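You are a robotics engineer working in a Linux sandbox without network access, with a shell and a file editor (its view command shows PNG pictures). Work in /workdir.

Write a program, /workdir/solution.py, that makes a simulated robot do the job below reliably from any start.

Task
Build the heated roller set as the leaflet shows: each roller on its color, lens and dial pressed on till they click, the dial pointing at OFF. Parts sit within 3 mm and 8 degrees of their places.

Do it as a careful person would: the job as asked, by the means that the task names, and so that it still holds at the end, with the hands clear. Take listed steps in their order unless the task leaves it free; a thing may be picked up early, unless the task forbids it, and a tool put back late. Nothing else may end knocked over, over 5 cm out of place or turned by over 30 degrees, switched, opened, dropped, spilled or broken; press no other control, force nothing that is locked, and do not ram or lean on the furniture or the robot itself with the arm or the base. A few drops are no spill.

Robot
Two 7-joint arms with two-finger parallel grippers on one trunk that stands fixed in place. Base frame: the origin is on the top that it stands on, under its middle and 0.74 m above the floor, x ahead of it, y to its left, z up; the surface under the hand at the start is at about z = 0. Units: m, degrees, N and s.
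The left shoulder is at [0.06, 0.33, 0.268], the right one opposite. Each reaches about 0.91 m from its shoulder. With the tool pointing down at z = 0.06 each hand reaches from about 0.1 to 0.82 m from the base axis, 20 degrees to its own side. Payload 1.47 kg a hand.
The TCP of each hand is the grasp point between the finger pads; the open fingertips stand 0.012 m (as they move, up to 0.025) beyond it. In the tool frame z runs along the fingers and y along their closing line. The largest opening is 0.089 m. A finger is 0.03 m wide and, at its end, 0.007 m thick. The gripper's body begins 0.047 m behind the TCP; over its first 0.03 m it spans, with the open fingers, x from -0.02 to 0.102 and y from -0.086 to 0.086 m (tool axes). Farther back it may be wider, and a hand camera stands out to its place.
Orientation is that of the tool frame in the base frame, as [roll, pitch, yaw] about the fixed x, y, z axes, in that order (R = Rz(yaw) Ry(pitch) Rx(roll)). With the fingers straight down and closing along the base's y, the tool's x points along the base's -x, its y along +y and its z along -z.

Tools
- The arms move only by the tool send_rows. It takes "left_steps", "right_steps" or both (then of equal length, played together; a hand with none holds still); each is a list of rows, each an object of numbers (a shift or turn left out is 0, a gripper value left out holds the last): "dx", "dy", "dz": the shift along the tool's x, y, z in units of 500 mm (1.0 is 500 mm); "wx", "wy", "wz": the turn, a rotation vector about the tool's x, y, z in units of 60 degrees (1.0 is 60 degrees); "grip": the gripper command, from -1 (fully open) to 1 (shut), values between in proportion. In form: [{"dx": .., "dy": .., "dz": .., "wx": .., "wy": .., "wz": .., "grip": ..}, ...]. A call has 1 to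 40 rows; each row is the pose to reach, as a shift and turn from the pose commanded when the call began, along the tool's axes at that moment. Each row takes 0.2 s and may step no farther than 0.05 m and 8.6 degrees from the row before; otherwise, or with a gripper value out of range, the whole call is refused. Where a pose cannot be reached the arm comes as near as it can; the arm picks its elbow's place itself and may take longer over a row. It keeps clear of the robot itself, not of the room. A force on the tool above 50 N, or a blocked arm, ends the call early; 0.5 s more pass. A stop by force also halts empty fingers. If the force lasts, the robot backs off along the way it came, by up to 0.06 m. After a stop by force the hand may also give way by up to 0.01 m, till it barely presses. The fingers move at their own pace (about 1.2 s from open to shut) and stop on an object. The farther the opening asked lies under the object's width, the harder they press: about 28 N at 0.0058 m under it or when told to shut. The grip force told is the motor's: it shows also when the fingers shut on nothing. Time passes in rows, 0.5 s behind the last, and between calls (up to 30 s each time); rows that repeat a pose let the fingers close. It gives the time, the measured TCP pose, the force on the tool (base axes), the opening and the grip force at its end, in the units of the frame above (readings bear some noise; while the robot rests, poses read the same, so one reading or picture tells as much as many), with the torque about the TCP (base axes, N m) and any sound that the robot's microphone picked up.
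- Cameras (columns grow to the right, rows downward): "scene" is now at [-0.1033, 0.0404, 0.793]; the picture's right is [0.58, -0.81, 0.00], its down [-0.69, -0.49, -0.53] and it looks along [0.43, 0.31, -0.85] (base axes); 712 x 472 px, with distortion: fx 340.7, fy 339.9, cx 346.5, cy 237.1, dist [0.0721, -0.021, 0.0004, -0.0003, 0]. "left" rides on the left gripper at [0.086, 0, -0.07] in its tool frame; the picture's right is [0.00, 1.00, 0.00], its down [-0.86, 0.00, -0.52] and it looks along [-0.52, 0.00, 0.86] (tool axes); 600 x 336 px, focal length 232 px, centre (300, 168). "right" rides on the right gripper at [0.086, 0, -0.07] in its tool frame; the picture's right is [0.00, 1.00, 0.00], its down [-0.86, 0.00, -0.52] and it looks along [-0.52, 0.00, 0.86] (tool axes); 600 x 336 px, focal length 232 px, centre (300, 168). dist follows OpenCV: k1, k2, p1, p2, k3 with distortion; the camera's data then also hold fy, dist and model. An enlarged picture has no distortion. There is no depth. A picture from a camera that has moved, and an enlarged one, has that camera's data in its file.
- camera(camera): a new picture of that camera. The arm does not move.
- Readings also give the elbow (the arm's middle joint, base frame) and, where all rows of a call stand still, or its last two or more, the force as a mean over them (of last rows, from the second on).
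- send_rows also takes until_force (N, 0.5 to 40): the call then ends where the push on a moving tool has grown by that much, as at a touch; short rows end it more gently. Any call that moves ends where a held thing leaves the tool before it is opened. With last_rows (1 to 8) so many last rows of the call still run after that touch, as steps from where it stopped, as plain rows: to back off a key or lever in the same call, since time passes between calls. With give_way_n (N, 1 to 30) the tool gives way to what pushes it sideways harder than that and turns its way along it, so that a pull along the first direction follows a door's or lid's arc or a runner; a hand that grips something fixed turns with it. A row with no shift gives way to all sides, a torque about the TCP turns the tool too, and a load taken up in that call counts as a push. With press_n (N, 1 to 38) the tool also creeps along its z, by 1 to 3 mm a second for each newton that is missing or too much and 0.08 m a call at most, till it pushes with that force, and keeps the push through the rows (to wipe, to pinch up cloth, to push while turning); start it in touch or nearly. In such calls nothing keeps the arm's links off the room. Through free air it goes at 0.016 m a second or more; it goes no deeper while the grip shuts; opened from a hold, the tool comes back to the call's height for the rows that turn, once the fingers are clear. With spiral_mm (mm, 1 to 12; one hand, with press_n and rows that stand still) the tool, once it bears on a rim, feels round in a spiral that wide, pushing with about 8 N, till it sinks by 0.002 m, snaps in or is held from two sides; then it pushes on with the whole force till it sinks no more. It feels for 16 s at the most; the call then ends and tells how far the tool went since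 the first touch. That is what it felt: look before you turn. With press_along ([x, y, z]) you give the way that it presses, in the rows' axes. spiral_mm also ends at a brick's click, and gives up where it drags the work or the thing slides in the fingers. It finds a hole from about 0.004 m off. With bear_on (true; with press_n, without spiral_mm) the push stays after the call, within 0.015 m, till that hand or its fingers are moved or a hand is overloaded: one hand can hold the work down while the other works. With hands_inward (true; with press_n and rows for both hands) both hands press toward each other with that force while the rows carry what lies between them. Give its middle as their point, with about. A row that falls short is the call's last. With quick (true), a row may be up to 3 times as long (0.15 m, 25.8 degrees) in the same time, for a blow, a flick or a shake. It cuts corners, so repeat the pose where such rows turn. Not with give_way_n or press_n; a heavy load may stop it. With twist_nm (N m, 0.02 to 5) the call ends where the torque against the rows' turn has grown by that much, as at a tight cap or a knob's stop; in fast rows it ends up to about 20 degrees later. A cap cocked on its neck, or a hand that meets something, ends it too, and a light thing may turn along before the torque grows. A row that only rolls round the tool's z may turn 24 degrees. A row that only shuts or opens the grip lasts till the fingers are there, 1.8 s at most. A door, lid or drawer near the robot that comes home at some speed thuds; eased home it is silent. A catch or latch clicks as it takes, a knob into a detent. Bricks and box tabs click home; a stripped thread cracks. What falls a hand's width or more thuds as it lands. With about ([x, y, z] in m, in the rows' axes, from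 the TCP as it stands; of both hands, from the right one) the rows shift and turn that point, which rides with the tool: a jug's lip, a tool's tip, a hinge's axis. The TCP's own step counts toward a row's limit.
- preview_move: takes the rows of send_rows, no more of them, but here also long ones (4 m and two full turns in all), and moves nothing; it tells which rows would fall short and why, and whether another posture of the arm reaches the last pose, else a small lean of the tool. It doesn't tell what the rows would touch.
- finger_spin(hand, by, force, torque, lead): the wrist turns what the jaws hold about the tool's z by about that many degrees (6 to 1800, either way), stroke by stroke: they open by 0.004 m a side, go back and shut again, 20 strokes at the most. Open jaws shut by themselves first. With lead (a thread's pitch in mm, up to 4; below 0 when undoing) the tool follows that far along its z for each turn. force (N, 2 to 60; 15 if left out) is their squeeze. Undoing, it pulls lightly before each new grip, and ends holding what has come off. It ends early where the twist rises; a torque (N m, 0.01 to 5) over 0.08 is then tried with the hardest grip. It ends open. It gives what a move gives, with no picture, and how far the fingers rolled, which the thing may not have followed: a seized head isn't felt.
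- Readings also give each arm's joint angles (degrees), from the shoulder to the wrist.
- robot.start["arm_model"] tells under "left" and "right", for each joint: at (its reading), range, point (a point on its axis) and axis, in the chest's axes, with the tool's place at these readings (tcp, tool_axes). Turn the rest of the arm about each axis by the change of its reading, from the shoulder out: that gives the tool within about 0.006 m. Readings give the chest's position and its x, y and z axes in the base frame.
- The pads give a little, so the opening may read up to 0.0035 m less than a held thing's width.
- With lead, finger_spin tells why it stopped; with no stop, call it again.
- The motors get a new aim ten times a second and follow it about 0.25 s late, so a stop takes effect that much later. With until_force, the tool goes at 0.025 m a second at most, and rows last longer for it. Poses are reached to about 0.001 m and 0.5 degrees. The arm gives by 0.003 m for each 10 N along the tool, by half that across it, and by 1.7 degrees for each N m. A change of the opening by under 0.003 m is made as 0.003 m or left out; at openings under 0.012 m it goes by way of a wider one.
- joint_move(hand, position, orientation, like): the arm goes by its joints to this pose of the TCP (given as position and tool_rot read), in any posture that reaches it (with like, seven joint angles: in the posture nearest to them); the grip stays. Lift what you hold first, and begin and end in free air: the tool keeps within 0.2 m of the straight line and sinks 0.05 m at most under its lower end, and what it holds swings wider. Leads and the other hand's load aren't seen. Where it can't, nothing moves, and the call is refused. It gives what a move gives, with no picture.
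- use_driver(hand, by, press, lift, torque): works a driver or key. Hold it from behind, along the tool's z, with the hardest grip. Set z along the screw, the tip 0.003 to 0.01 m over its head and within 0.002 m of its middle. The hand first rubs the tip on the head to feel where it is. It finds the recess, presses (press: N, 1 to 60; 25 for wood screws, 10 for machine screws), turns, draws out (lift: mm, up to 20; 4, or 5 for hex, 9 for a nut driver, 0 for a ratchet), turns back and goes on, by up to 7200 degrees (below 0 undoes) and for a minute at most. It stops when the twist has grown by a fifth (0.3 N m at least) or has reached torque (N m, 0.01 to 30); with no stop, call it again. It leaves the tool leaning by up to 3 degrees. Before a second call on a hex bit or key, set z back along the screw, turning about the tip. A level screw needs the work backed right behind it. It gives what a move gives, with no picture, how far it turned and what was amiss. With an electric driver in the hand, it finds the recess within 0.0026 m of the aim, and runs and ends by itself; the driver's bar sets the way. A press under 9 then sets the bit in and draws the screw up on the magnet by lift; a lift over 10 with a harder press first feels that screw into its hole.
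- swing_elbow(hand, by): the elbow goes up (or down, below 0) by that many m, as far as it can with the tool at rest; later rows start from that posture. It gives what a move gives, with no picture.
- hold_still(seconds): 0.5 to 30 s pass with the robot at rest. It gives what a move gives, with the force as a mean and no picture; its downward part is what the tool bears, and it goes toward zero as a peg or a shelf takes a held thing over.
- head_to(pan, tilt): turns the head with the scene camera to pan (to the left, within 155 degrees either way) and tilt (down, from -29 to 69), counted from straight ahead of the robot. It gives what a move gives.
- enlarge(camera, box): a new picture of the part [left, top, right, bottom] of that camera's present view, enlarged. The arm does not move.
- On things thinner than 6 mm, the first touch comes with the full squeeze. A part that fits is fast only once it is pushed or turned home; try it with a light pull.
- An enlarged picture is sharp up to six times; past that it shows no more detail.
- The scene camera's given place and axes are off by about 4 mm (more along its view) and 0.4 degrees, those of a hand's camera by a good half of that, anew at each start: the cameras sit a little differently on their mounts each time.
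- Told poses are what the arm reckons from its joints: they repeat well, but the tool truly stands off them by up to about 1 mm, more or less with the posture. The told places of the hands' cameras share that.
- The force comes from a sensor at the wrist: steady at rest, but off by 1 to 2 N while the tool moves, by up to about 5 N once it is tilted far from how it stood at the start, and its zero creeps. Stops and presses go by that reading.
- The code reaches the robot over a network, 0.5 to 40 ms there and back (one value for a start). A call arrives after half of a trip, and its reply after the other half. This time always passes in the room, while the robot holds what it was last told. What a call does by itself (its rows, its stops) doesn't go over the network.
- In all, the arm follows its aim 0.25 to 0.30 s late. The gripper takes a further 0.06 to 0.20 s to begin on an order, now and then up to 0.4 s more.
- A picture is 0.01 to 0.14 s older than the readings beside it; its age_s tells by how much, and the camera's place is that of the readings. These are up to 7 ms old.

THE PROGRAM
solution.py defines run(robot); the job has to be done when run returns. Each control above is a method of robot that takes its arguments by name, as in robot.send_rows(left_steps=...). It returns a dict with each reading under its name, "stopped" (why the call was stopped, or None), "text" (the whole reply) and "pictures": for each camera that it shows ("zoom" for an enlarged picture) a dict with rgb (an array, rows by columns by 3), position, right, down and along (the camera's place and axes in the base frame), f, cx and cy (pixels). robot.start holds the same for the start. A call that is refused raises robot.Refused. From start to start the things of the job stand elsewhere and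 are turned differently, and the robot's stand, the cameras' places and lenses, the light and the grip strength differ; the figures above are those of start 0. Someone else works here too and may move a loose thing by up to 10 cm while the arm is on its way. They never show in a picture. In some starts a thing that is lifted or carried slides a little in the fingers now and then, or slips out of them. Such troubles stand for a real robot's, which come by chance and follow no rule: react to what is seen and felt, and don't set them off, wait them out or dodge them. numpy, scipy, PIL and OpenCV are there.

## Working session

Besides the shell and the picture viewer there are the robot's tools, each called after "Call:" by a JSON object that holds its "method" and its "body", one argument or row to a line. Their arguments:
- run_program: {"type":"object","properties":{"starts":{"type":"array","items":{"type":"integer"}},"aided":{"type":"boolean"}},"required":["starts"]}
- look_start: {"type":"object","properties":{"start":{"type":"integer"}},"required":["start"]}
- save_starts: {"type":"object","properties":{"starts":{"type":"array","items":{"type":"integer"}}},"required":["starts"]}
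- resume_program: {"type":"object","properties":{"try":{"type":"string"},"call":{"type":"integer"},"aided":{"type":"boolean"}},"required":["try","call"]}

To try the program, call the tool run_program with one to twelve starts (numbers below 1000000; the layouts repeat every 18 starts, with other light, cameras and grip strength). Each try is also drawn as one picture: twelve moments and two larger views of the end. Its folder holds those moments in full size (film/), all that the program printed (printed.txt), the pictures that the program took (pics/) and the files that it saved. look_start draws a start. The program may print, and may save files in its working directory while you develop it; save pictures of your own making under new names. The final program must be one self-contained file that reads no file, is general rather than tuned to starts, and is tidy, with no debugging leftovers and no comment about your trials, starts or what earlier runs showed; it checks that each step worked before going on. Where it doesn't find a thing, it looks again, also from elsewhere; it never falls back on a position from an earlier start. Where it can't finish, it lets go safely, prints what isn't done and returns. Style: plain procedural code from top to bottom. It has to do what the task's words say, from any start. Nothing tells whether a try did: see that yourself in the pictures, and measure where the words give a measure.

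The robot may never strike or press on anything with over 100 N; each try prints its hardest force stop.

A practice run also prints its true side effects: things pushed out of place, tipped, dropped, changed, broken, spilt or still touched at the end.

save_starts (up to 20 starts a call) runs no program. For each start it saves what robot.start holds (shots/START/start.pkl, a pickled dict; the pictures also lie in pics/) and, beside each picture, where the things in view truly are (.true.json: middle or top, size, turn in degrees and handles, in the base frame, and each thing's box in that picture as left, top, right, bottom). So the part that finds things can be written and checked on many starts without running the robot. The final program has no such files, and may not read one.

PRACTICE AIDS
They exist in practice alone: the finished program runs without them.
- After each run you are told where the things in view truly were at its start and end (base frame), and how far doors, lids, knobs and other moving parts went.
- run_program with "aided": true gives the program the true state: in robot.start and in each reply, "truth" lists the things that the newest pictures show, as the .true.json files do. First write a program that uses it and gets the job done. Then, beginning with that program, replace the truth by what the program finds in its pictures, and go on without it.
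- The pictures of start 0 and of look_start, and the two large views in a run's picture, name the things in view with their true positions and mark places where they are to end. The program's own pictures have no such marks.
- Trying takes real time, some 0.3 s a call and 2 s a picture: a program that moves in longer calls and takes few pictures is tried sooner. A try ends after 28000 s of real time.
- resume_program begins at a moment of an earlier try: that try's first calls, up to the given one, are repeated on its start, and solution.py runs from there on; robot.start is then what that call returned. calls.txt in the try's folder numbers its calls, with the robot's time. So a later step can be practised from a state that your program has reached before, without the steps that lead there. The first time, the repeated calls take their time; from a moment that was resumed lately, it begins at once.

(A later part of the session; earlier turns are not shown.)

```bash
cd /workdir && cat src/70_handle.py src/90_run.py dev/debug.py
```

```text
# ---------------------------------------------------------------------------
# Handling parts
# ---------------------------------------------------------------------------

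# How high over its seat a part first meets the heater, and how far aside a wide part lets the camera see past it.
ENTRY = {"deck": 0.052, "cover": 0.010, "dial": 0.0104, "lens": 0.007, "tub": 0.010, **dict.fromkeys(ROLLERS, 0.048)}
WIDE = {"deck": 0.11, "cover": 0.17}
HOME = 0.0042         # a part that is felt lower than this has found its way in
ARM_GIVE = (0.5, 0.5, 1)  # how the arm gives along the tool's axes; a push leaning so presses straight down
ATTEMPTS = 10


def feel_to(hand, goal, step=0.005, force=6.0):
    """Move toward the goal until something is touched; True if it was."""
    return bool(slide(hand, goal, step, until_force=force)["stopped"])


def look_at_held(part):
    return look(part["hand"], part, middle_of(part["kind"], part["T"]), MODELS[part["kind"]]["size"] + 0.012)


def measure_held(part, views):
    """Measure how the part sits in the fingers: as it was taken, else slid down, else turned. True if it was seen.
    The picture hardly tells how far off a small part is, or how a lens leans that is held by its head."""
    kind, T = part["kind"], tool(part["hand"])
    pads = T @ shift(z=fingertip(part["width"]) - 0.008) @ turn("x", 90)
    eye, up = (inv(pads) @ views[0]["T"])[:2, 3], pads[2, :2]
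    as_seen, as_hung = (pads @ turn("z", np.degrees(np.arctan2(-x, y))) for x, y in (eye, up))
    deep, loose = kind not in SMALL, not (kind == "lens" and part["width"] > 0.01)
    lean = 4 if kind == "dial" else 0.5 if loose else 0.1
    spread = (0.003, 0.002 if deep else 0.0001, 0.0005, lean, lean, 4 if loose else 0.1)
    fits = []
    for frame, span in ((as_seen, (0.002, 0.002 * deep, 4 * loose)), (as_hung, (0.004 * deep, 0.012, 12 * loose)),
                        (as_seen, (0.02, 0.02 * deep, 70 * loose))):
        fits.append(fit(kind, part["T"], about(views, part), frame, span, spread, as_seen))
        log("held", part["name"], twist(inv(part["T"]) @ fits[-1][0]), fits[-1][1])
        if fits[-1][1] > 0.6:
            break
    found, support = max(zip(fits, (1, 0.85, 0.7)), key=lambda pair: pair[0][1] * pair[1])[0]
    if support > 0.25:
        part.update(T=found, in_hand=inv(T) @ found)
    return support > 0.25


def measure_heater(views):
    """Measure the heater anew; it must still be about where it was."""
    heater, before = parts[0], parts[0]["T"]
    T, support = fit_resting("heater", before, about(views, heater), 0.005)
    log("heater", twist(inv(before) @ T), support)
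    if support < 0.3:
        lose(heater)
        raise Trouble("the heater is not where it was")
    heater["T"] = T
    note({})


def close_in(part, plan):
    """From the hover posture, look twice on the way to the part. Gives its pose, or None if the plan doesn't fit."""
    hand, kind, back, giver = plan["hand"], part["kind"], plan["back"], part["hand"]
    for stop, reach_m in ((NEAR / HOVER, 0.008), (0.9 * NEAR / HOVER, 0.003)):
        views = look(hand, part, middle_of(kind, part["T"]) if kind in SMALL else None, 0.025)
        if giver:
            pads = tool(giver) @ shift(z=0.016) @ turn("x", 90)
            T, support = fit(kind, part["T"], views, pads, (reach_m / 2, reach_m / 2, 6), (0.002, 0.002, 0.002, 1, 1, 4))
            log("offered", twist(inv(part["T"]) @ T), support)
            if support < 0.3:
                return None
            part.update(T=T, in_hand=inv(tool(giver)) @ T)
        else:
            sight(part, views, reach_m)
            keep_track(views[:1])
            if lost_parts():
                return None
        T = nearest_twin(kind, part["T"], plan["T"])
        distance, angle = gap(T, plan["T"])
        way = pose(np.outer((0, 0.1, 0.3), back)) @ T @ plan["G"]
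        if distance > 0.015 or angle > 15 or clearance(way, open_hand(plan["width"]), packed(things([part]))).min() < 0.0005:
            log("unfit", distance, angle)
            return None
        slide(hand, pose(stop * back) @ T @ plan["G"], 0.015)
    return T


def grasp(part, plan):
    """Take the part from the table or from the other hand. False if it is not where the plan had it."""
    hand, width, giver = plan["hand"], plan["width"], part["hand"]
    now[hand + " way out"] = unit(plan["back"])
    T = close_in(part, plan)
    if T is None:
        return False
    goal = T @ plan["G"]
    if feel_to(hand, goal, 0.004) and gap(tool(hand), goal)[0] > 0.002:
        part["failed"].append(goal)
        raise Trouble(f"the fingers met something on their way to the {part['name']}")
    set_opening(hand, 0)
    log("closed", now[hand + "_opening"], width, now[hand + "_force"])
    if not width - 0.0055 < now[hand + "_opening"] < width + 0.003:
        part["failed"].append(goal)
        set_opening(hand, width + PLAY)
        raise Trouble(f"the fingers did not close on the {part['name']} as they should")
    if giver:
        set_opening(giver, part["width"] + PLAY)
    in_hand = inv(tool(hand)) @ T
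    in_hand[1, 3] = inv(plan["G"])[1, 3]
    part.update(hand=hand, width=width, in_hand=in_hand, misses=0)
    now["busy hand"] = hand
    return True


def pick(part):
    """Lift the part, or one like it that is easier to get at."""
    plan = plan_pick([other for other in parts if other["kind"] == part["kind"] and not other["seated"]])
    hand, chosen = plan["hand"], plan["part"]
    part["T"], chosen["T"] = chosen["T"], part["T"]
    log("plan", part["name"], hand, plan["purpose"], round(plan["price"]), plan["q"].round(), twist(plan["G"]))
    set_opening(hand, plan["width"] + PLAY)
    go(hand, plan["q"])
    if not grasp(part, plan):
        raise Trouble(f"things round the {part['name']} are not as they were")
    hover = pose(plan["back"]) @ tool(hand)
    if feel_to(hand, pose(0.25 * plan["back"]) @ tool(hand), 0.005, 12):
        release(part)
        raise Trouble(f"the {part['name']} does not come free")
    slide(hand, hover)


def present_grip(part):
    return {"G": inv(part["in_hand"])[None], "width": part["width"], "price": np.zeros(1)}


def plan_meeting(part):
    """The giver's posture and the taker's plan for passing the held part to the other hand, or None."""
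    giver, taker = part["hand"], OTHER[part["hand"]]
    family = receiving_grips(part, taker, inv(part["in_hand"]), part["width"])
    if not family:
        return None
    x, y, heading, lean, spin = grid((0.3, 0.38), (-0.06, 0.08), SIDE[taker] * np.array([65, 90, 115]), (45, 70), ROUND[::3])
    poses = flat_pose(x, y, 0.25, heading) @ turn("y", lean) @ turn("z", spin)
    price, q = reach(giver, poses @ inv(part["in_hand"]), (0, 0, 0), hand_balls(giver), part, margin=0.02)
    options = []
    for k in np.argsort(price)[:12]:
        if price[k] < np.inf:
            plan = cheapest(part, poses[k][None], [family], hands=[taker], slanted=True, other=arm_solids(giver, q[k]))
            options += [(price[k] + plan["price"], q[k], plan)] if plan else []
    return min(options, key=lambda option: option[0])[1:] if options else None


def hand_over(part, posture, plan):
    """Pass the part to the other hand, which takes it from its top."""
    giver, taker = part["hand"], plan["hand"]
    log("meeting", plan["price"], posture.round(), plan["q"].round())
    go(giver, posture)
    measure_held(part, look_at_held(part))
    set_opening(taker, plan["width"] + PLAY)
    travel(taker, plan["q"])
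    try:
        if not grasp(part, plan):
            raise Trouble(f"the {part['name']} was not offered as expected")
    except Trouble:
        slide(taker, link_frames(taker, plan["q"])[7][0])
        raise
    set_back = tool(giver) @ shift(z=-0.07)
    slide(giver, tool(giver) @ shift(z=-0.02), 0.007)
    slide(giver, set_back)
    slide(taker, pose(plan["back"] / 2) @ tool(taker))


def release(part):
    """Open the fingers and lift the hand clear."""
    hand = part["hand"]
    part["hand"] = None
    set_opening(hand, part["width"] + 0.8 * PLAY)
    slide(hand, shift(z=0.025) @ tool(hand), 0.008)
    slide(hand, shift(z=HOVER - 0.025) @ tool(hand))


def spare_places(part):
    """Free spots of the mat, best first. Only a wide part may lie on the mat's rails."""
    size = MODELS[part["kind"]]["size"]
    if part["kind"] in WIDE:
        places = now["mat"] @ shift(*grid(np.arange(-0.28, 0, 0.02), around(0.1, 0.02), [0]))
        merit = np.minimum(norm(places[:, :2, 3] - SHOULDER["left"][:2], axis=1), 0.28)
    else:
        places = now["mat"] @ shift(*grid(around(0.32, 0.01), around(0.12, 0.01), [0]))
        disc = spots(*[around(1000 * size + 18, 6)] * 2, 0)
        bare = {"marks": [("blue", disc[norm(disc, axis=1) < size + 0.018], UP)]}
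        views = overview(apply(now["mat"], [(0.22, 0, 0)])[0, :2], 90, 0)
        share = sum(colour_votes(bare, places, view)[1, 0] for view in views) / len(bare["marks"][0][1])
        merit = share - 0.2 * norm(places[:, :2, 3] - (0.36, 0.03), axis=1)
    merit += clearance(places, np.array([[0, 0, 0.01, 0]]), packed(things([part])), max(size, 0.07))
    return places[np.argsort(-merit)]


def set_down(part):
    """Put the held part on a spot of the mat where the hands get at it well."""
    hand, model = part["hand"], MODELS[part["kind"]]
    up = -inv(part["in_hand"])[:3, 2]
    rest = max(model["rests"][:2], key=lambda rest: rest[2, 2] * up[2] + np.hypot(*rest[2, :2]) * np.hypot(*up[:2]))
    if abs(rest[2, 2]) < 0.7:
        rest = rest @ turn("z", 180 - np.degrees(np.arctan2(up[1], up[0])))
    places = spare_places(part)
    for some in (places[:6:2], places[6:60:6]):
        poses = (some[:, None] @ flat_pose(0, 0, 0.004, ROUND) @ rest).reshape(-1, 4, 4)
        poses = poses[clearance(poses, probes(model["solids"]), packed(things([part]))) > 0.008]
        price, T, q = best_way(hand, part, poses, present_grip(part)) if len(poses) else ([np.inf], 0, 0)
        if price[0] < np.inf:
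            break
    else:
        raise Trouble(f"no place was found to set the {part['name']} down")
    log("set down", part["name"], twist(T[0]))
    go(hand, q[0])
    seen = measure_held(part, look_at_held(part))
    goal = link_frames(hand, q[0])[7][0]
    goal[2, 3] += T[0][2, 3] - part["T"][2, 3] if seen else -HOVER
    slide(hand, shift(z=0.014 if seen else 0.05) @ goal, 0.015)
    feel_to(hand, shift(z=-0.009) @ goal, 0.0015, 4)
    placed = shift(*(middle_of(part["kind"], part["T"]) - middle_of(part["kind"], T[0]))[:2], -0.004) @ T[0]
    release(part)
    part["T"] = placed


def put_down_here(part):
    """Lower the held part onto whatever is under it, and let go."""
    feel_to(part["hand"], shift(z=-part["T"][2, 3] - 0.02) @ tool(part["hand"]))
    release(part)


def height_over_seat(part):
    return (inv(seat_of(part)) @ part["T"])[2, 3]


def over_seat(part, height):
    """The tool's pose that holds the part this high over its seat."""
    return nearest_twin(part["kind"], seat_of(part), part["T"]) @ shift(z=height) @ inv(part["in_hand"])


def plan_seating(part):
    """The held part's pose on its seat and the posture in which to hover over it, or None."""
    price, T, q = best_way(part["hand"], part, twins(part["kind"], seat_of(part)), present_grip(part), margin=0.0002)
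    return (T[0], q[0]) if price[0] < np.inf else None


def look_past(part, T):
    """A wide part hides the heater under it, so measure the heater from beside the part's place T."""
    hand = part["hand"]
    aside, rise = grid(WIDE[part["kind"]] * np.array([-1, -1.2, 1, 1.2]), (0, 0.04, 0.08))
    poses = pose(np.outer(aside, parts[0]["T"][:3, 1]) + np.outer(HOVER + rise, UP)) @ T
    price, q = reach(hand, poses @ inv(part["in_hand"]), (0, 0, 0), hand_balls(hand), part, margin=0.015)
    if price.min() < np.inf:
        go(hand, q[np.argmin(price + 3000 * rise)])
        views = look(hand, part)
        measure_held(part, views)
        measure_heater(views)


def line_up(part):
    """Bring the held part by sight to just over where it meets the heater."""
    hand, kind, entry = part["hand"], part["kind"], ENTRY[part["kind"]]
    for height, close in ((entry + 0.009, kind in SMALL), (entry + 0.005, kind not in WIDE)):
        aim = apply(part["T"], [(0, 0, 0.01 if kind in SMALL else 0)])[0]
        views = look(hand, part, aim if close else None, 0.03 if kind == "lens" else 0.04)
        if not measure_held(part, views):
            raise Trouble(f"the {part['name']} cannot be made out in the fingers")
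        if kind not in WIDE:
            measure_heater(views)
        goal = over_seat(part, height)
        if gap(goal, tool(hand))[1] > 6:
            raise Trouble(f"the {part['name']} has turned in the fingers")
        slide(hand, shift(z=max(0, tool(hand)[2, 3] - goal[2, 3])) @ goal)
        slide(hand, goal, 0.015)


def press(part, force, lean=(1, 1, 1), **options):
    """Push the held part down with this force; `lean` scales the way of the push along the tool's axes."""
    hand = part["hand"]
    way = unit(-tool(hand)[2, :3] * lean)
    reply = call("send_rows", **{hand + "_steps": [{"dz": 0.0}] * 8}, press_n=force, press_along=way.tolist(), **options)
    log("press", force, options, height_over_seat(part), now["clicks"], now[hand + "_force"])
    check_hold(hand, reply)


def lower(part):
    """Lower the lined-up part by feel; press the dial or the lens until it clicks."""
    hand, kind = part["hand"], part["kind"]
    now["clicks"] = 0
    for height, step in ((ENTRY[kind] - 0.008, 0.0015), (0.004, 0.005), (-0.006, 0.001)):
        if height < height_over_seat(part) - 0.002 and feel_to(hand, over_seat(part, height), step, 5):
            break
    log("lowered", height_over_seat(part), now[hand + "_force"], now[hand + "_torque"])
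    if height_over_seat(part) > HOME and kind not in WIDE:
        press(part, 9, give_way_n=2)
    if height_over_seat(part) > HOME and (kind in SMALL or part["misses"]):
        press(part, 10, spiral_mm=5)
    if height_over_seat(part) > HOME and kind not in SMALL:
        raise Trouble(f"the {part['name']} stopped {height_over_seat(part) * 1000:.0f} mm over its seat")
    if kind in SMALL:
        for force in (16, 24, 34):
            if not now["clicks"]:
                press(part, force, ARM_GIVE)
        if not now["clicks"] and not feel_to(hand, shift(z=0.005) @ tool(hand), 0.0005, 3):
            raise Trouble(f"the {part['name']} did not click home")
        part["fast"] = True


def seat(part, T, posture):
    """Put the held part on its seat, let go, and see that it sits there."""
    hand, kind = part["hand"], part["kind"]
    if kind in WIDE:
        look_past(part, T)
        T, posture = plan_seating(part) or (T, posture)
    go(hand, posture)
    part["due"] = True
    line_up(part)
    lower(part)
    release(part)
    views = look(hand, part, middle_of(kind, seat_of(part)) if kind in SMALL else None)
    part["seated"] = True
    note({})
    measure_heater(views)
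    if seen_on_seat(part, views) is None:
        part["seated"] = False
        lose(part)
        raise Trouble(f"the {part['name']} is not seen on its seat")


def deliver(part):
    """Seat the held part if its grip allows; else pass it to the other hand, or set it down to grip it anew."""
    seating = part["misses"] < 4 and plan_seating(part)
    if seating:
        return seat(part, *seating)
    meeting = part["misses"] < 4 and measure_held(part, look_at_held(part)) and plan_meeting(part)
    if meeting:
        return hand_over(part, *meeting)
    set_down(part)


def withdraw():
    """After trouble, lift any low hand back the way it came."""
    for hand in HANDS:
        lowest = apply(tool(hand), hand_balls(hand)[:, :3])[:, 2].min()
        if lowest < 0.125:
            try:
                slide(hand, pose(min(0.13 - lowest, HOVER) * now[hand + " way out"]) @ tool(hand), 0.01)
            except Trouble as trouble:
                print(trouble)


def install(part):
    """Do all that it takes to get one part onto its seat."""
    for _ in range(ATTEMPTS):
        try:
            find_all()
            if not (part["hand"] or part["seated"]) and part["kind"] in SMALL:
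                inspect(part)
                find_all()
            if not (part["hand"] or part["seated"]):
                pick(part)
            while part["hand"]:
                deliver(part)
            if part["seated"]:
                return
        except Trouble as trouble:
            print(trouble)
            part["misses"] += 1
            withdraw()
    raise GiveUp(f"the {part['name']} could not be seated")


# ---------------------------------------------------------------------------
# The job
# ---------------------------------------------------------------------------

def list_parts():
    """The heater, then the parts in the leaflet's order, each with its seat in the heater's frame."""
    steps = [("heater", "heater", None), ("deck", "deck", (0, 25, 48))]
    steps += [(kind, f"{kind} roller", (x, y + 25, 52)) for kind in ROLLERS for x, y, size in POSTS if size == kind]
    steps += [("dial", "dial", (70, -59, 42)), ("lens", "lens", (0, -59, 35)), ("tub", "pin tub", (-75, -59, 32)),
              ("cover", "cover", (0, 25, 42))]
    return [{"kind": kind, "name": name, "seat": pose(mm(place)) if place else None, "T": None, "hand": None,
             "seated": False, "due": False, "fast": False, "misses": 0, "failed": []} for kind, name, place in steps]


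def let_go():
    """Put down whatever is still held, and lift the hands clear."""
    for part in parts:
        for way in (set_down, put_down_here):
            try:
                if part["hand"]:
                    way(part)
            except Trouble as trouble:
                print(trouble)
    withdraw()


def finish():
    """Seat all parts that are not seated yet, and tell how the job stands."""
    try:
        for part in parts[1:]:
            install(part)
    except GiveUp as reason:
        print("Stopped:", reason)
        let_go()
    missing = [part["name"] for part in parts[1:] if not part["seated"]]
    print("Not done: " + ", ".join(missing) if missing else "The roller set is built.")


def run(robot):
    now.clear()
    room.clear()
    now.update({"robot": robot, "clicks": 0, "busy hand": "left", "left way out": UP, "right way out": UP})
    parts[:] = list_parts()
    note(robot.start)
    try:
        for hand in HANDS:
            calibrate(hand)
        survey()
    except (Trouble, GiveUp) as reason:
        print("Nothing is done:", reason)
    else:
        finish()
    dump()




import pickle, time
np.set_printoptions(precision=2, suppress=True, linewidth=200)
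def twist(T): return np.r_[T[:3,3]*1e3,Rotation.from_matrix(T[:3,:3]).as_rotvec(degrees=True)]
CALLS=[0]; SHOTS=[]
def log(*a): print('   ',f"[{now.get('t',0):.0f}]",*[round(float(x),4) if isinstance(x,(float,np.floating)) else x for x in a])
def snap(): return dict(now={k:v for k,v in now.items() if k!='robot'},room=dict(room),parts=[dict(p) for p in parts])
_note=note
def note(reply):
    if 't' in reply: now['t']=reply['t']
    if reply.get('stopped'): log('STOP',reply['stopped'].split('; the commanded')[0].replace('the force on the tool changed by as much as was asked','touch'))
    if 'heard' in reply.get('text','') or reply.get('heard'): log('SOUND',repr(reply.get('heard')),[l for l in reply['text'].split('\n') if 'heard' in l])
    return _note(reply)
_mv=make_view
def make_view(shot,T):
    if 'busy hand' in now: SHOTS.append(dict(shot=shot,T=T,**snap()))
    return _mv(shot,T)
def dump():
    pickle.dump(SHOTS,open('shots.pkl','wb')); log('cpu',time.process_time(),'pictures',len(SHOTS))
def call(name, **a):
    try: r=getattr(now["robot"],name)(**a)
    except now['robot'].Refused as e:
        log('REFUSED',name,np.array(a.get('like',0)),joints(a['hand']) if 'hand' in a else '',str(e)[:400]); raise Refusal(str(e))
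    if name=='joint_move':
        note(r); d=np.abs(joints(a['hand'])-a['like']).max()
        if d>4: log('joint_move off',np.array(a['like']),joints(a['hand']))
    return note(r)
ATTEMPTS=8
_print=print
def print(*a): _print(*a,file=LOGF,flush=True)
class _L:
    lines=[]
    def write(self,s): self.lines.append(s)
    def flush(self): pass
LOGF=_L()
_run=run
def run(robot):
    t0=time.time()
    try: _run(robot)
    finally:
        text=''.join(LOGF.lines); open('log.txt','w').write(text)
        for l in text.split('\n'):
            if l and (not l.startswith('    ') or any(w in l for w in ('REFUSED','moved','cpu'))): _print(l[:170])
        _print('real',round(time.time()-t0))
```

```bash
cd /workdir && for s in 0 4 5 6 7 10; do echo "=== s$s"; awk '/plan dial/{p=1} /plan pin tub/{p=0} p' runs/030_start$s/log.txt | grep -v "sight\|heater \[" | cut -c1-200 | head -70; done
```

```text
=== s0
    [433] plan dial right seat 250 [ 45.  11.  16. 123.  15.  52.  63.] [ -2.49  -4.32  29.6  -83.33 144.33  10.97]
    [450] closed 0.028 0.028 [1.2, 4.6, 3.1]
    [458] held dial [-0.05 -0.05 -0.52  0.68 -0.67  2.58] 0.7553
    [460] held dial [ 0.15 -0.11  0.02 -0.25 -0.33  0.72] 0.7097
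    [464] STOP stopped in row 8 (right hand): touch
    [466] lowered 0.009 [-0.3, -0.1, 0.9] [0.0, -0.02, 0.0]
    [468] press 9 {'give_way_n': 2} 0.0089 0 [-0.2, -0.8, 9.0]
    [475] STOP stopped in row 8 (right hand): it sank and bears again, or is held from two sides
    [475] press 10 {'spiral_mm': 5} 0.0032 0 [0.1, 0.7, 1.5]
    [478] press 16 {} 0.0028 0 [-4.1, -7.2, 16.1]
    [481] press 24 {} -0.0038 0 [-5.8, -9.5, 23.9]
    [483] press 34 {} -0.0044 0 [-5.0, -8.2, 35.1]
the dial did not click home
    [490] held dial [-0.17 -0.07  2.1  -4.01  3.07 -0.03] 0.2045
    [490] held dial [ 2.58  3.97  7.34 13.04 -9.27  3.16] 0.6154
the dial has turned in the fingers
    [490] held dial [ 0.03 -0.01  0.01  0.12 -0.    0.89] 0.6193
    [497] set down dial [414.87  68.86   4.97  -0.02   0.13 179.97]
    [503] held dial [ 0.11 -0.08  0.   -0.14 -0.37  0.05] 0.6047
    [509] STOP stopped in row 15 (right hand): touch
    [516] plan dial left seat 210 [-33.  11.  70. 132. -14.  45. -57.] [ -0.     0.    26.27 142.8  109.58   0.  ]
    [531] closed 0.0276 0.028 [0.3, -0.2, -0.1]
    [539] held dial [-0.03  0.07 -0.07 -0.02  0.04 -0.23] 0.8263
    [542] held dial [-0.   -0.11 -0.02 -0.78 -0.16  0.09] 0.7711
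    [548] STOP stopped in row 4 (left hand): touch
    [550] lowered 0.0014 [0.3, -0.2, -0.6] [0.02, 0.04, 0.02]
    [552] SOUND 'snap' ['heard: snap']
    [552] press 16 {} 0.0 1 [-6.5, 3.3, 16.4]
    [556] check dial [-0.21 -0.27 -0.05  0.06 -0.05  0.01] 0.8326 0.9466
    [559] plan lens left set down 232 [  0. -25.  66. 147.  31.  48.   9.] [-18.2  -11.     9.7   69.28  69.28  69.28]
    [570] closed 0.0199 0.0194 [0.4, -0.2, 0.1]
    [573] held lens [-0.02 -0.03 -0.3  -0.   -0.   -0.  ] 0.7176
    [579] set down lens [ 361.69   12.05   12.04 -100.87   41.97  100.87]
    [584] REFUSED joint_move [-40.24  14.25  86.28 134.68 -20.02  45.67 -75.  ] [-14.  -20.8   9.8 107.3 -13.   84.7  -7.7] it found no way there; nothing moved
    [586] REFUSED joint_move [-40.24  14.25  86.28 134.68 -20.02  45.67 -75.  ] [-22.2  -8.5  41.7 111.7 -29.9  77.8 -39.4] it found no way there; nothing moved
    [591] held lens [ 0.27  0.25 -0.01 -0.    0.   -0.  ] 0.687
    [596] STOP stopped in row 15 (left hand): touch
    [606] plan lens left hand over 199 [ -31.   34.   83.  128.  -42.   56. -147.] [-17.97   0.    -9.7  127.28  -0.   127.28]
    [616] STOP stopped in row 7 (left hand): touch
    [618] closed 0.008 0.008 [0.5, 0.2, -0.2]
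    [621] held lens [-0.22 -0.16  0.35  0.11 -2.54  0.  ] 0.7379
    [621] meeting 158.1302 [  -2.   32.   29.   84.   19.  115. -105.] [ 50. -32.   3. 141.  -3.  35. -51.]
    [625] held lens [ 0.01  0.16  0.1  -0.06 -0.41  0.02] 0.7647
    [629] offered [ 0.26  0.24 -0.92 -0.04  2.47 -0.02] 0.7667
    [631] offered [-0.34 -1.02  1.29  0.16  0.11 -0.07] 0.8312
    [635] closed 0.014 0.014 [-1.0, -0.2, 0.7]
    [646] held lens [-0.04 -0.09 -0.16  0.    0.   -0.  ] 0.6
    [646] held lens [-0.04 -0.09 -0.16  0.    0.   -0.  ] 0.6
    [646] held lens [-0.04 -0.09 -0.16  0.    0.   -0.  ] 0.6
    [649] held lens [0.08 0.06 0.11 0.   0.   0.  ] 0.5625
    [649] held lens [0.08 0.06 0.11 0.   0.   0.  ] 0.5625
    [649] held lens [0.08 0.06 0.11 0.   0.   0.  ] 0.5625
    [653] STOP stopped in row 9 (right hand): touch
    [655] lowered 0.0028 [-0.8, -0.4, 0.9] [0.01, -0.04, 0.01]
    [657] SOUND 'snap' ['heard: snap']
    [657] press 16 {} 0.0014 1 [-5.3, -6.6, 14.2]
    [661] check lens [-0.19  0.26 -0.05  0.   -0.   -1.03] 0.7042 0.8819
=== s4
    [431] plan dial right seat 267 [  69.   10.   17.  125.   -4.   45. -105.] [   0.     -0.     26.27  127.28 -127.28   -0.  ]
    [448] closed 0.0281 0.028 [-0.2, -0.5, 0.2]
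    [455] held dial [-0.04  0.08  0.13 -0.18  0.03  0.01] 0.802
    [459] held dial [-0.01  0.03  0.01  0.14  0.01 -0.08] 0.7626
    [465] STOP stopped in row 6 (right hand): touch
    [466] lowered 0.001 [-0.8, -0.4, 0.6] [0.05, -0.12, -0.01]
    [468] press 16 {} 0.0007 0 [-4.5, -9.0, 16.4]
    [471] press 24 {} -0.0006 0 [-3.6, -9.4, 23.6]
    [473] press 34 {} -0.0007 0 [-5.2, -13.3, 34.4]
the dial did not click home
    [480] held dial [ 0.    0.68  0.7   0.08 -0.13  0.24] 0.7839
    [483] held dial [ 0.01  0.03  0.03  0.1  -0.07 -0.08] 0.736
    [487] STOP stopped in row 9 (right hand): touch
    [489] lowered 0.0083 [-0.2, -0.4, 0.0] [0.01, -0.07, -0.01]
    [491] press 9 {'give_way_n': 2} 0.0007 0 [-0.6, -1.6, 4.5]
    [493] press 16 {} 0.0006 0 [-1.9, -6.7, 15.0]
    [495] press 24 {} 0.0004 0 [-3.6, -10.6, 23.7]
    [497] press 34 {} 0.0004 0 [-5.1, -13.3, 33.3]
the dial did not click home
    [504] held dial [ 0.01  0.01  0.    0.13 -0.06  0.16] 0.7761
    [507] held dial [-0.01  0.08  0.05  0.22  0.01 -0.09] 0.7172
    [512] STOP stopped in row 9 (right hand): touch
    [513] lowered 0.0074 [1.4, 1.5, -0.5] [0.04, -0.15, -0.01]
    [515] press 9 {'give_way_n': 2} 0.0005 0 [-0.7, -2.1, 8.2]
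    [517] press 16 {} 0.0005 0 [-2.6, -6.2, 15.4]
    [520] press 24 {} 0.0004 0 [-4.3, -10.7, 24.3]
    [522] press 34 {} 0.0005 0 [-4.4, -10.6, 33.9]
the dial did not click home
    [529] held dial [-0.   -0.09 -0.04 -0.2   0.01  0.09] 0.7861
    [532] held dial [ 0.01  0.05  0.04  0.17 -0.05 -0.05] 0.72
    [536] STOP stopped in row 9 (right hand): touch
    [537] lowered 0.0065 [1.8, 1.9, -0.7] [0.0, -0.12, -0.01]
    [540] press 9 {'give_way_n': 2} 0.0004 0 [0.8, -0.6, 7.8]
    [542] press 16 {} 0.0003 0 [-1.0, -4.5, 14.9]
    [544] press 24 {} 0.0003 0 [-3.0, -7.7, 23.2]
    [546] press 34 {} 0.0003 0 [-3.8, -10.4, 35.2]
the dial did not click home
    [559] set down dial [416.45  11.22   4.14  -0.07  -0.    90.2 ]
    [564] held dial [ 0.02  0.04 -0.    0.39  0.05  0.14] 0.6933
    [570] STOP stopped in row 16 (right hand): touch
    [579] plan dial left seat 215 [  41.   10.    0.  124.   -0.   46. -123.] [ -0.    -0.    26.27 109.58 142.8    0.  ]
    [593] closed 0.0272 0.028 [-0.6, 0.1, -0.3]
    [601] held dial [ 0.06 -0.13  0.21  0.38  0.24  0.9 ] 0.8316
    [604] held dial [ 0.04  0.01  0.02  0.11 -0.08 -0.06] 0.8712
    [609] STOP stopped in row 4 (left hand): touch
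    [611] lowered 0.0012 [-0.3, -0.3, 0.0] [0.07, -0.05, 0.01]
    [613] SOUND 'snap' ['heard: snap']
    [613] press 16 {} 0.0001 1 [-6.2, 3.1, 14.4]
    [618] check dial [ 0.28 -0.33 -0.32  0.07  0.04 -0.39] 0.8477 0.9478
    [621] plan lens left hand over 234 [ 11. -28.  66. 148.  35.  50. 123.] [-17.97  -0.    -9.7    0.    90.     0.  ]
    [631] STOP stopped in row 7 (left hand): touch
    [633] closed 0.008 0.008 [-0.3, 0.2, 0.0]
    [636] held lens [-0.41  0.16  0.74 -0.04  2.8   0.  ] 0.6944
    [636] meeting 134.0904 [ 11. -30.  42. 139.  35.  46. 147.] [  8.  -8. -16. 134.  52. 101. 135.]
    [640] held lens [-0.01  0.02  0.05 -0.    0.24 -0.  ] 0.6944
    [644] offered [-0.62 -0.38  0.62  0.08 -3.12  0.06] 0.7966
    [646] offered [-0.3   0.27 -1.23 -0.04  0.37  0.  ] 0.8226
    [650] closed 0.014 0.014 [0.4, -0.4, -0.1]
    [665] held lens [ 0.12  0.42  0.44 -0.    0.    0.  ] 0.6923
    [668] held lens [ 0.    0.03  0.04 -0.   -0.    0.  ] 0.5833
    [668] held lens [ 0.    0.03  0.04 -0.   -0.    0.  ] 0.5833
    [668] held lens [ 0.    0.03  0.04 -0.   -0.    0.  ] 0.5833
    [673] STOP stopped in row 9 (right hand): touch
    [674] lowered 0.002 [-0.5, -0.1, 0.7] [-0.01, -0.06, 0.01]
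    [677] press 16 {} 0.0013 0 [-3.5, -7.5, 16.9]
    [679] press 24 {} 0.0009 0 [-3.4, -8.3, 24.1]
    [681] press 34 {} 0.0006 0 [-5.3, -10.8, 34.5]
the lens did not click home
    [688] held lens [-0.    0.39  0.41 -0.    0.    0.  ] 0.597
    [688] held lens [-0.06 -0.11  0.9  -0.    0.    0.  ] 0.6486
=== s5
    [423] plan dial left seat 369 [ 80.   8. -29. 137.  33.  76.  21.] [   5.5    -3.17   30.62 -151.23   40.52   62.64]
    [431] joint_move off [ 79.6    8.4  -29.03 136.98  32.58  76.11  21.  ] [ 75.3   8.1 -24.8 137.   32.1  75.8  21.3]
    [438] closed 0.0276 0.028 [0.1, 0.7, 0.1]
    [445] held dial [ 0.09  0.14  0.04  0.67 -0.4  -0.33] 0.8128
    [447] held dial [-0.09 -0.24 -0.13 -0.76  0.3   0.06] 0.7766
    [452] STOP stopped in row 7 (left hand): touch
    [453] lowered 0.008 [0.6, 0.1, -0.8] [0.06, 0.03, 0.05]
    [455] press 9 {'give_way_n': 2} 0.0012 0 [-0.6, 0.9, 10.0]
    [457] SOUND 'snap' ['heard: snap']
    [457] press 16 {} 0.0001 1 [-4.8, 1.4, 17.6]
    [462] check dial [-0.36  0.24 -0.07  0.02 -0.02 -2.78] 0.7597 0.7795
    [466] plan lens left hand over 158 [ 15. -33.  62. 152.  38.  51.  57.] [-17.97  -0.    -9.7    0.    90.     0.  ]
    [478] STOP stopped in row 7 (left hand): touch
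    [479] closed 0.0079 0.008 [-0.4, -0.1, -0.2]
    [482] held lens [-0.4   0.15  0.41 -0.05  0.11  0.01] 0.5946
    [482] held lens [-10.42   0.2   -0.21  -0.05  -4.9    0.01] 0.3913
    [482] held lens [-15.13   0.13   6.84  -0.08 -45.61  -0.05] 0.5172
    [482] meeting 120.3967 [ 11.  16.  -1. 105.  40. 105.  75.] [  33.  -23.   -2.  134.   48.   53. -129.]
    [486] held lens [-0.02 -0.05  0.24  0.03  2.09  0.  ] 0.6757
    [491] offered [-0.8   0.28 -0.2   0.   -2.5  -0.01] 0.7966
    [493] offered [-0.1   0.28 -1.21 -0.02  0.33  0.  ] 0.8167
    [497] closed 0.0139 0.014 [-1.6, 0.0, -0.2]
    [508] held lens [ 0.14  0.4   0.41 -0.    0.    0.  ] 0.5246
    [508] held lens [-0.01 -0.16  0.84 -0.   -0.    0.  ] 0.597
    [508] held lens [ 0.11  0.39  0.4  -0.    0.    0.  ] 0.541
    [511] held lens [ 0.12 -0.13 -0.14  0.   -0.    0.  ] 0.459
    [511] held lens [ 0.12 -0.13 -0.14  0.   -0.    0.  ] 0.459
    [511] held lens [ 0.12 -0.13 -0.14  0.   -0.    0.  ] 0.459
    [518] STOP stopped in row 5 (right hand): touch
    [520] lowered 0.001 [-0.3, 0.5, 0.2] [-0.1, -0.05, 0.0]
    [522] press 16 {} 0.0006 0 [-3.8, -6.5, 15.9]
    [524] press 24 {} -0.0003 0 [-4.0, -7.4, 24.3]
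    [526] press 34 {} -0.0002 0 [-4.4, -9.7, 33.7]
the lens did not click home
    [532] joint_move off [ 68.21  38.81  -0.92  73.73   0.57  67.24 -99.  ] [ 65.2  39.    3.5  73.5  -2.4  67.5 -97.4]
    [533] held lens [ 0.06  0.12  0.12 -0.    0.    0.  ] 0.4407
    [533] held lens [ 0.06  0.12  0.12 -0.    0.    0.  ] 0.4407
    [533] held lens [ 0.06  0.12  0.12 -0.    0.    0.  ] 0.4407
    [537] held lens [-0.03 -0.08 -0.09  0.    0.    0.  ] 0.459
    [537] held lens [-0.03 -0.08 -0.09  0.    0.    0.  ] 0.459
    [537] held lens [-0.03 -0.08 -0.09  0.    0.    0.  ] 0.459
    [541] STOP stopped in row 9 (right hand): touch
    [543] lowered 0.0012 [-0.2, 0.5, 0.1] [-0.1, -0.04, -0.01]
    [545] press 16 {} 0.0008 0 [-2.5, -6.2, 16.4]
    [547] press 24 {} 0.0002 0 [-4.0, -9.9, 24.5]
    [549] press 34 {} 0.0002 0 [-4.7, -10.7, 33.9]
the lens did not click home
    [557] held lens [ 0.07 -0.18 -0.18 -0.    0.    0.  ] 0.4667
    [557] held lens [ 0.07 -0.18 -0.18 -0.    0.    0.  ] 0.4667
    [557] held lens [ 0.07 -0.18 -0.18 -0.    0.    0.  ] 0.4667
    [560] held lens [-0.01  0.14  0.15 -0.   -0.    0.  ] 0.4426
    [560] held lens [-0.01  0.14  0.15 -0.   -0.    0.  ] 0.4426
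    [560] held lens [-0.01  0.14  0.15 -0.   -0.    0.  ] 0.4426
    [566] STOP stopped in row 4 (right hand): touch
    [567] lowered 0.0019 [-1.0, 2.1, 0.1] [-0.07, -0.03, -0.01]
    [569] SOUND 'snap' ['heard: snap']
    [569] press 16 {} 0.0005 1 [-4.9, -7.0, 16.7]
    [573] check lens [ 0.03  0.17 -0.03 -0.01  0.01 -0.18] 0.6818 0.8463
=== s6
    [450] plan dial left seat 218 [ 114.  -39.  -63.  154.  -43.   55. -123.] [   0.     -0.     26.27  109.58 -142.8    -0.  ]
    [461] closed 0.0278 0.028 [0.9, 0.1, -0.5]
    [468] held dial [-0.03  0.17  0.24 -0.38  0.03 -0.74] 0.8
    [471] held dial [-0.02  0.03  0.03  0.04  0.12  0.02] 0.75
    [477] STOP stopped in row 4 (left hand): touch
    [478] lowered 0.0015 [2.6, -1.6, -0.4] [-0.02, 0.09, 0.01]
    [480] SOUND 'snap' ['heard: snap']
    [480] press 16 {} -0.0001 1 [-1.4, 2.1, 13.7]
    [484] check dial [ 0.18  0.19 -0.09 -0.03  0.03  0.59] 0.746 0.9527
    [489] plan lens left hand over 127 [-20.  21.  89. 135. -28.  48. -51.] [-17.97   0.    -9.7  127.28  -0.   127.28]
    [501] STOP stopped in row 7 (left hand): touch
    [502] closed 0.0081 0.008 [1.0, 0.4, -0.7]
    [505] held lens [-0.04 -0.05  0.42  0.04 -2.29  0.01] 0.7308
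    [505] meeting 163.5736 [ 59. -19.  -1. 136.   3.  46.  -9.] [ -3. -24. -11. 150.  58.  93. -45.]
    [511] held lens [-0.01 -0.02  0.1   0.05 -0.48 -0.  ] 0.7451
    [515] offered [ 0.13  0.26 -1.28  0.05  2.11  0.01] 0.75
    [517] offered [ 0.03 -0.01  0.39 -0.04  0.46  0.02] 0.8033
    [521] closed 0.0141 0.014 [4.5, -0.9, -1.3]
    [534] held lens [-0.09 -0.15  0.08  0.    0.   -0.  ] 0.5581
    [534] held lens [-0.09 -0.15  0.08  0.    0.   -0.  ] 0.5581
    [534] held lens [-0.09 -0.15  0.08  0.    0.   -0.  ] 0.5581
    [536] held lens [-0.02  0.01 -0.01  0.    0.   -0.  ] 0.4048
    [536] held lens [ 0.35 -0.12  9.11 -0.   -0.    0.  ] 0.4068
    [536] held lens [ 0.3  -3.67  2.04 -0.   -0.    0.  ] 0.5349
    [542] STOP stopped in row 5 (right hand): touch
    [544] lowered 0.0018 [-1.1, 2.1, 0.5] [-0.06, 0.08, 0.01]
    [546] SOUND 'snap' ['heard: snap']
    [546] press 16 {} 0.0005 1 [-5.2, -3.9, 13.7]
    [550] check lens [ 0.2  -0.09 -0.07 -0.    0.    0.31] 0.5849 0.7631
=== s7
    [418] plan dial left seat 222 [ 79. -40.  -1. 171.  -1.  50. -93.] [   0.     -0.     26.27  127.28 -127.28   -0.  ]
    [428] closed 0.0282 0.028 [0.3, 0.0, -0.4]
    [434] held dial [ 0.01 -0.02  0.05 -0.38  0.05 -0.03] 0.803
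    [437] held dial [-0.02  0.03  0.01  0.11  0.1  -0.08] 0.8131
    [442] STOP stopped in row 3 (left hand): touch
    [444] lowered 0.0013 [0.2, -0.2, -0.3] [0.03, 0.03, 0.0]
    [446] press 16 {} 0.0001 0 [-5.4, 2.3, 15.5]
    [448] SOUND 'snap' ['heard: snap']
    [448] press 24 {} -0.0006 1 [-7.7, 4.3, 23.6]
    [450] SOUND 'pop' ['heard: pop']
    [453] check dial [ 0.46  0.69  0.28 -0.05  0.01 -0.5 ] 0.7441 0.9487
    [457] plan lens left hand over 98 [ 75.  10. -13. 126.   3.  45.  -9.] [-17.97   0.    -9.7  127.28  -0.   127.28]
    [470] closed 0.008 0.008 [0.2, 0.1, -0.5]
    [473] held lens [-0.39 -0.46 -0.44  0.17  0.23 -0.04] 0.5648
    [473] held lens [ 0.35 -0.49  0.12  0.25 -5.16 -0.05] 0.6
    [473] held lens [-0.33 -0.45 -0.64  0.16  0.91 -0.04] 0.5648
    [473] meeting 163.8152 [ 59. -20.  -2. 138.   2.  42.  -9.] [  8.  -8. -16. 134.  52. 101. -75.]
    [476] held lens [-0.02  0.12 -0.42 -0.08  1.96  0.01] 0.5926
    [476] held lens [ 1.47  0.21 -1.65 -0.07  1.38  0.01] 0.5556
    [476] held lens [ 1.1   0.21 -1.55 -0.06  2.55  0.02] 0.5872
    [481] offered [-2.27  0.08  1.2  -0.19  0.89 -0.  ] 0.746
    [484] offered [ 0.42  0.06 -0.31 -0.    0.91 -0.02] 0.7576
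    [489] closed 0.0134 0.014 [0.7, 0.5, -0.1]
    [501] held lens [ 0.13  0.07  0.   -0.    0.   -0.  ] 0.5763
    [501] held lens [ 0.13  0.07  0.   -0.    0.   -0.  ] 0.5763
    [501] held lens [ 0.13  0.07  0.   -0.    0.   -0.  ] 0.5763
    [504] held lens [ 0.24 -0.01  0.14  0.    0.   -0.  ] 0.5167
    [504] held lens [ 0.24 -0.01  0.14  0.    0.   -0.  ] 0.5167
    [504] held lens [ 0.24 -0.01  0.14  0.    0.   -0.  ] 0.5167
    [510] STOP stopped in row 5 (right hand): touch
    [511] lowered 0.002 [-0.5, 3.1, 0.2] [-0.03, 0.07, 0.02]
    [513] SOUND 'snap' ['heard: snap']
    [513] press 16 {} 0.0002 1 [-4.7, -6.5, 17.3]
    [518] check lens [-0.1   0.12  0.   -0.01  0.01 -0.26] 0.6418 0.8208
=== s10
    [421] plan dial left seat 194 [  7. -39.  64. 153.  43.  56.  33.] [ -0.     0.    26.27 142.8  109.58   0.  ]
    [432] closed 0.0275 0.028 [-0.2, 0.1, 0.0]
    [438] held dial [-0.1  -0.19  0.19  0.11  0.32 -0.15] 0.8316
    [440] held dial [-0.02  0.02  0.02  0.22  0.02  0.17] 0.7196
    [446] STOP stopped in row 5 (left hand): touch
    [448] lowered 0.0014 [-0.7, 0.4, 0.1] [-0.06, -0.1, 0.0]
    [450] SOUND 'snap' ['heard: snap']
    [450] press 16 {} -0.0002 1 [-7.5, 4.5, 17.1]
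    [454] check dial [-0.1  -0.31 -0.21  0.08 -0.04 -0.62] 0.8255 0.9478
    [458] plan lens left hand over 75 [ 37.   9.  50. 130. -10.  44.   9.] [-17.97  -0.    -9.7    0.    90.     0.  ]
    [468] STOP stopped in row 7 (left hand): touch
    [469] closed 0.008 0.008 [-0.6, -0.1, -0.5]
    [472] held lens [-0.15  0.22  0.59 -0.04  3.28  0.  ] 0.7027
    [472] meeting 120.4782 [  5.  16.   5. 106.  41. 105.  75.] [  33.  -23.   -2.  134.   48.   53. -129.]
    [477] held lens [-0.02 -0.08 -0.03  0.05 -0.23  0.  ] 0.6757
    [480] offered [-0.45 -0.63  0.2   0.03 -2.81  0.05] 0.8305
    [482] offered [-0.25  0.23 -0.48 -0.02 -0.42  0.  ] 0.8065
    [486] closed 0.0141 0.014 [-0.7, 0.1, 0.8]
    [498] held lens [ 0.03  0.12  0.12 -0.   -0.    0.  ] 0.5588
    [498] held lens [ 0.03  0.12  0.12 -0.   -0.    0.  ] 0.5588
    [498] held lens [ 0.03  0.12  0.12 -0.   -0.    0.  ] 0.5588
    [501] held lens [ 0.1  -0.02 -0.02  0.   -0.   -0.  ] 0.5385
    [501] held lens [ 0.1  -0.02 -0.02  0.   -0.   -0.  ] 0.5385
    [501] held lens [ 0.1  -0.02 -0.02  0.   -0.   -0.  ] 0.5385
    [506] STOP stopped in row 9 (right hand): touch
    [507] lowered 0.0018 [-0.4, 0.0, 1.2] [-0.01, -0.05, 0.0]
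    [510] press 16 {} 0.0015 0 [-2.7, -5.9, 15.0]
    [512] SOUND 'snap' ['heard: snap']
    [512] press 24 {} 0.0006 1 [-2.7, -5.6, 23.5]
    [516] check lens [-0.21  0.18 -0.07 -0.01  0.   -0.53] 0.6818 0.8192
```

```bash
cd /workdir && ls runs/030_start7 | head -20; grep -n "pop" runs/*/log.txt runs/*/printed.txt | head; cat dev/mkres.py dev/x_dial.py; grep -n "pop" -B6 -A3 runs/030_start7/calls.txt | cut -c1-260 | head -40
```

```text
calls.txt
film
film.png
log.txt
pics
printed.txt
shots.pkl
solution.py
runs/029_start2/log.txt:151:    [445] SOUND 'pop' ['heard: pop']
runs/030_start7/log.txt:147:    [450] SOUND 'pop' ['heard: pop']
# usage: mkres.py RUN [K [EXPERIMENT]]: list the pictures of a run, or build a solution.py that goes on from picture K
import sys,glob,pickle,base64,zlib,numpy as np
d=glob.glob(f'runs/{sys.argv[1]}*')[0]; SH=pickle.load(open(d+'/shots.pkl','rb'))
calls=[l.split() for l in open(d+'/calls.txt') if l[0].isdigit()]
pics=[c for c in calls if c[3] in ('camera','enlarge')]; pics=pics[len(pics)-len(SH):]
if len(sys.argv)==2:
    print('; '.join(f"{k}:c{c[0]} t{c[1]} {c[3][0]} "+''.join(p['kind'] for p in s['parts'] if p['hand']) for k,(c,s) in enumerate(zip(pics,SH)) if c[3]=='camera'))
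else:
    k=int(sys.argv[2]); s={x:SH[k][x] for x in ('now','room','parts')}
    src=''.join(open(f).read() for f in sorted(glob.glob('src/*.py')))+open('dev/debug.py').read()
    src+=f"\nimport base64,zlib\nSTATE=pickle.loads(zlib.decompress(base64.b64decode({base64.b64encode(zlib.compress(pickle.dumps(s)))!r})))\n"
    src+='''
def go_on():
    finish()
'''+(open(sys.argv[3]).read() if len(sys.argv)>3 else '')+'''
def _run(robot):
    now.update(STATE['now'],robot=robot); room.update(STATE['room']); parts[:]=[dict(fresh,**p) for fresh,p in zip(list_parts(),STATE['parts'])]
    try: go_on()
    finally: dump()
'''
    open('solution.py','w').write(src); print(d,'call',int(pics[k][0])-1)
def push(part,force,**o):
    hand=part['hand']; down=-tool(hand)[2,:3]; t=now['t']; p0=tool(hand)
    r=call("send_rows", **{hand + "_steps": [{"dz": 0.0}] * 8}, press_n=force, press_along=down.tolist(), **o)
    _print('   push',force,o,'h %.1f'%(1000*height_over_seat(part)),'dt %.1f'%(now['t']-t),now[hand+'_force'],twist(inv(p0)@tool(hand)),r['stopped'],[l for l in r['text'].split('\n') if ':' not in l[:22]])
def go_on():
    part=held_by('left') or held_by('right'); hand=part['hand']
    line_up(part)
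    tests=[(1.3,0,0,'A'),(0,1.3,0,'A'),(-1.3,0,0,'G'),(0,1.3,0,'G'),(0,1.3,0,'B'),(2.5,0,0,'B'),(0,-3,0,'B'),(0,0,10,'B'),(0,0,-20,'B')]
    for dx,dy,w,how in tests:
        base=nearest_twin(part['kind'],seat_of(part),part['T'])
        at=lambda h: base@flat_pose(dx/1000,dy/1000,h,w)@inv(part['in_hand'])
        slide(hand,at(ENTRY[part['kind']]+0.003))
        feel_to(hand,at(-0.004),0.0012,5)
        _print(dx,dy,w,how,'h %.1f'%(1000*height_over_seat(part)),now[hand+'_force'])
        if height_over_seat(part)>0.004:
            if how=='A': push(part,11)
            if how=='G': push(part,9,give_way_n=2)
            if how=='B': push(part,10,spiral_mm=4)
        slide(hand,shift(z=0.0154-height_over_seat(part))@tool(hand),0.006)
        H=parts[0]['T']; I=part['in_hand']; views=look(hand,part,apply(part['T'],[(0,0,0.01)])[0],0.04); measure_held(part,views); measure_heater(views)
        _print('   heater',twist(inv(H)@parts[0]['T'])[[0,1,2,5]],'held',twist(inv(I)@part['in_hand']))
```

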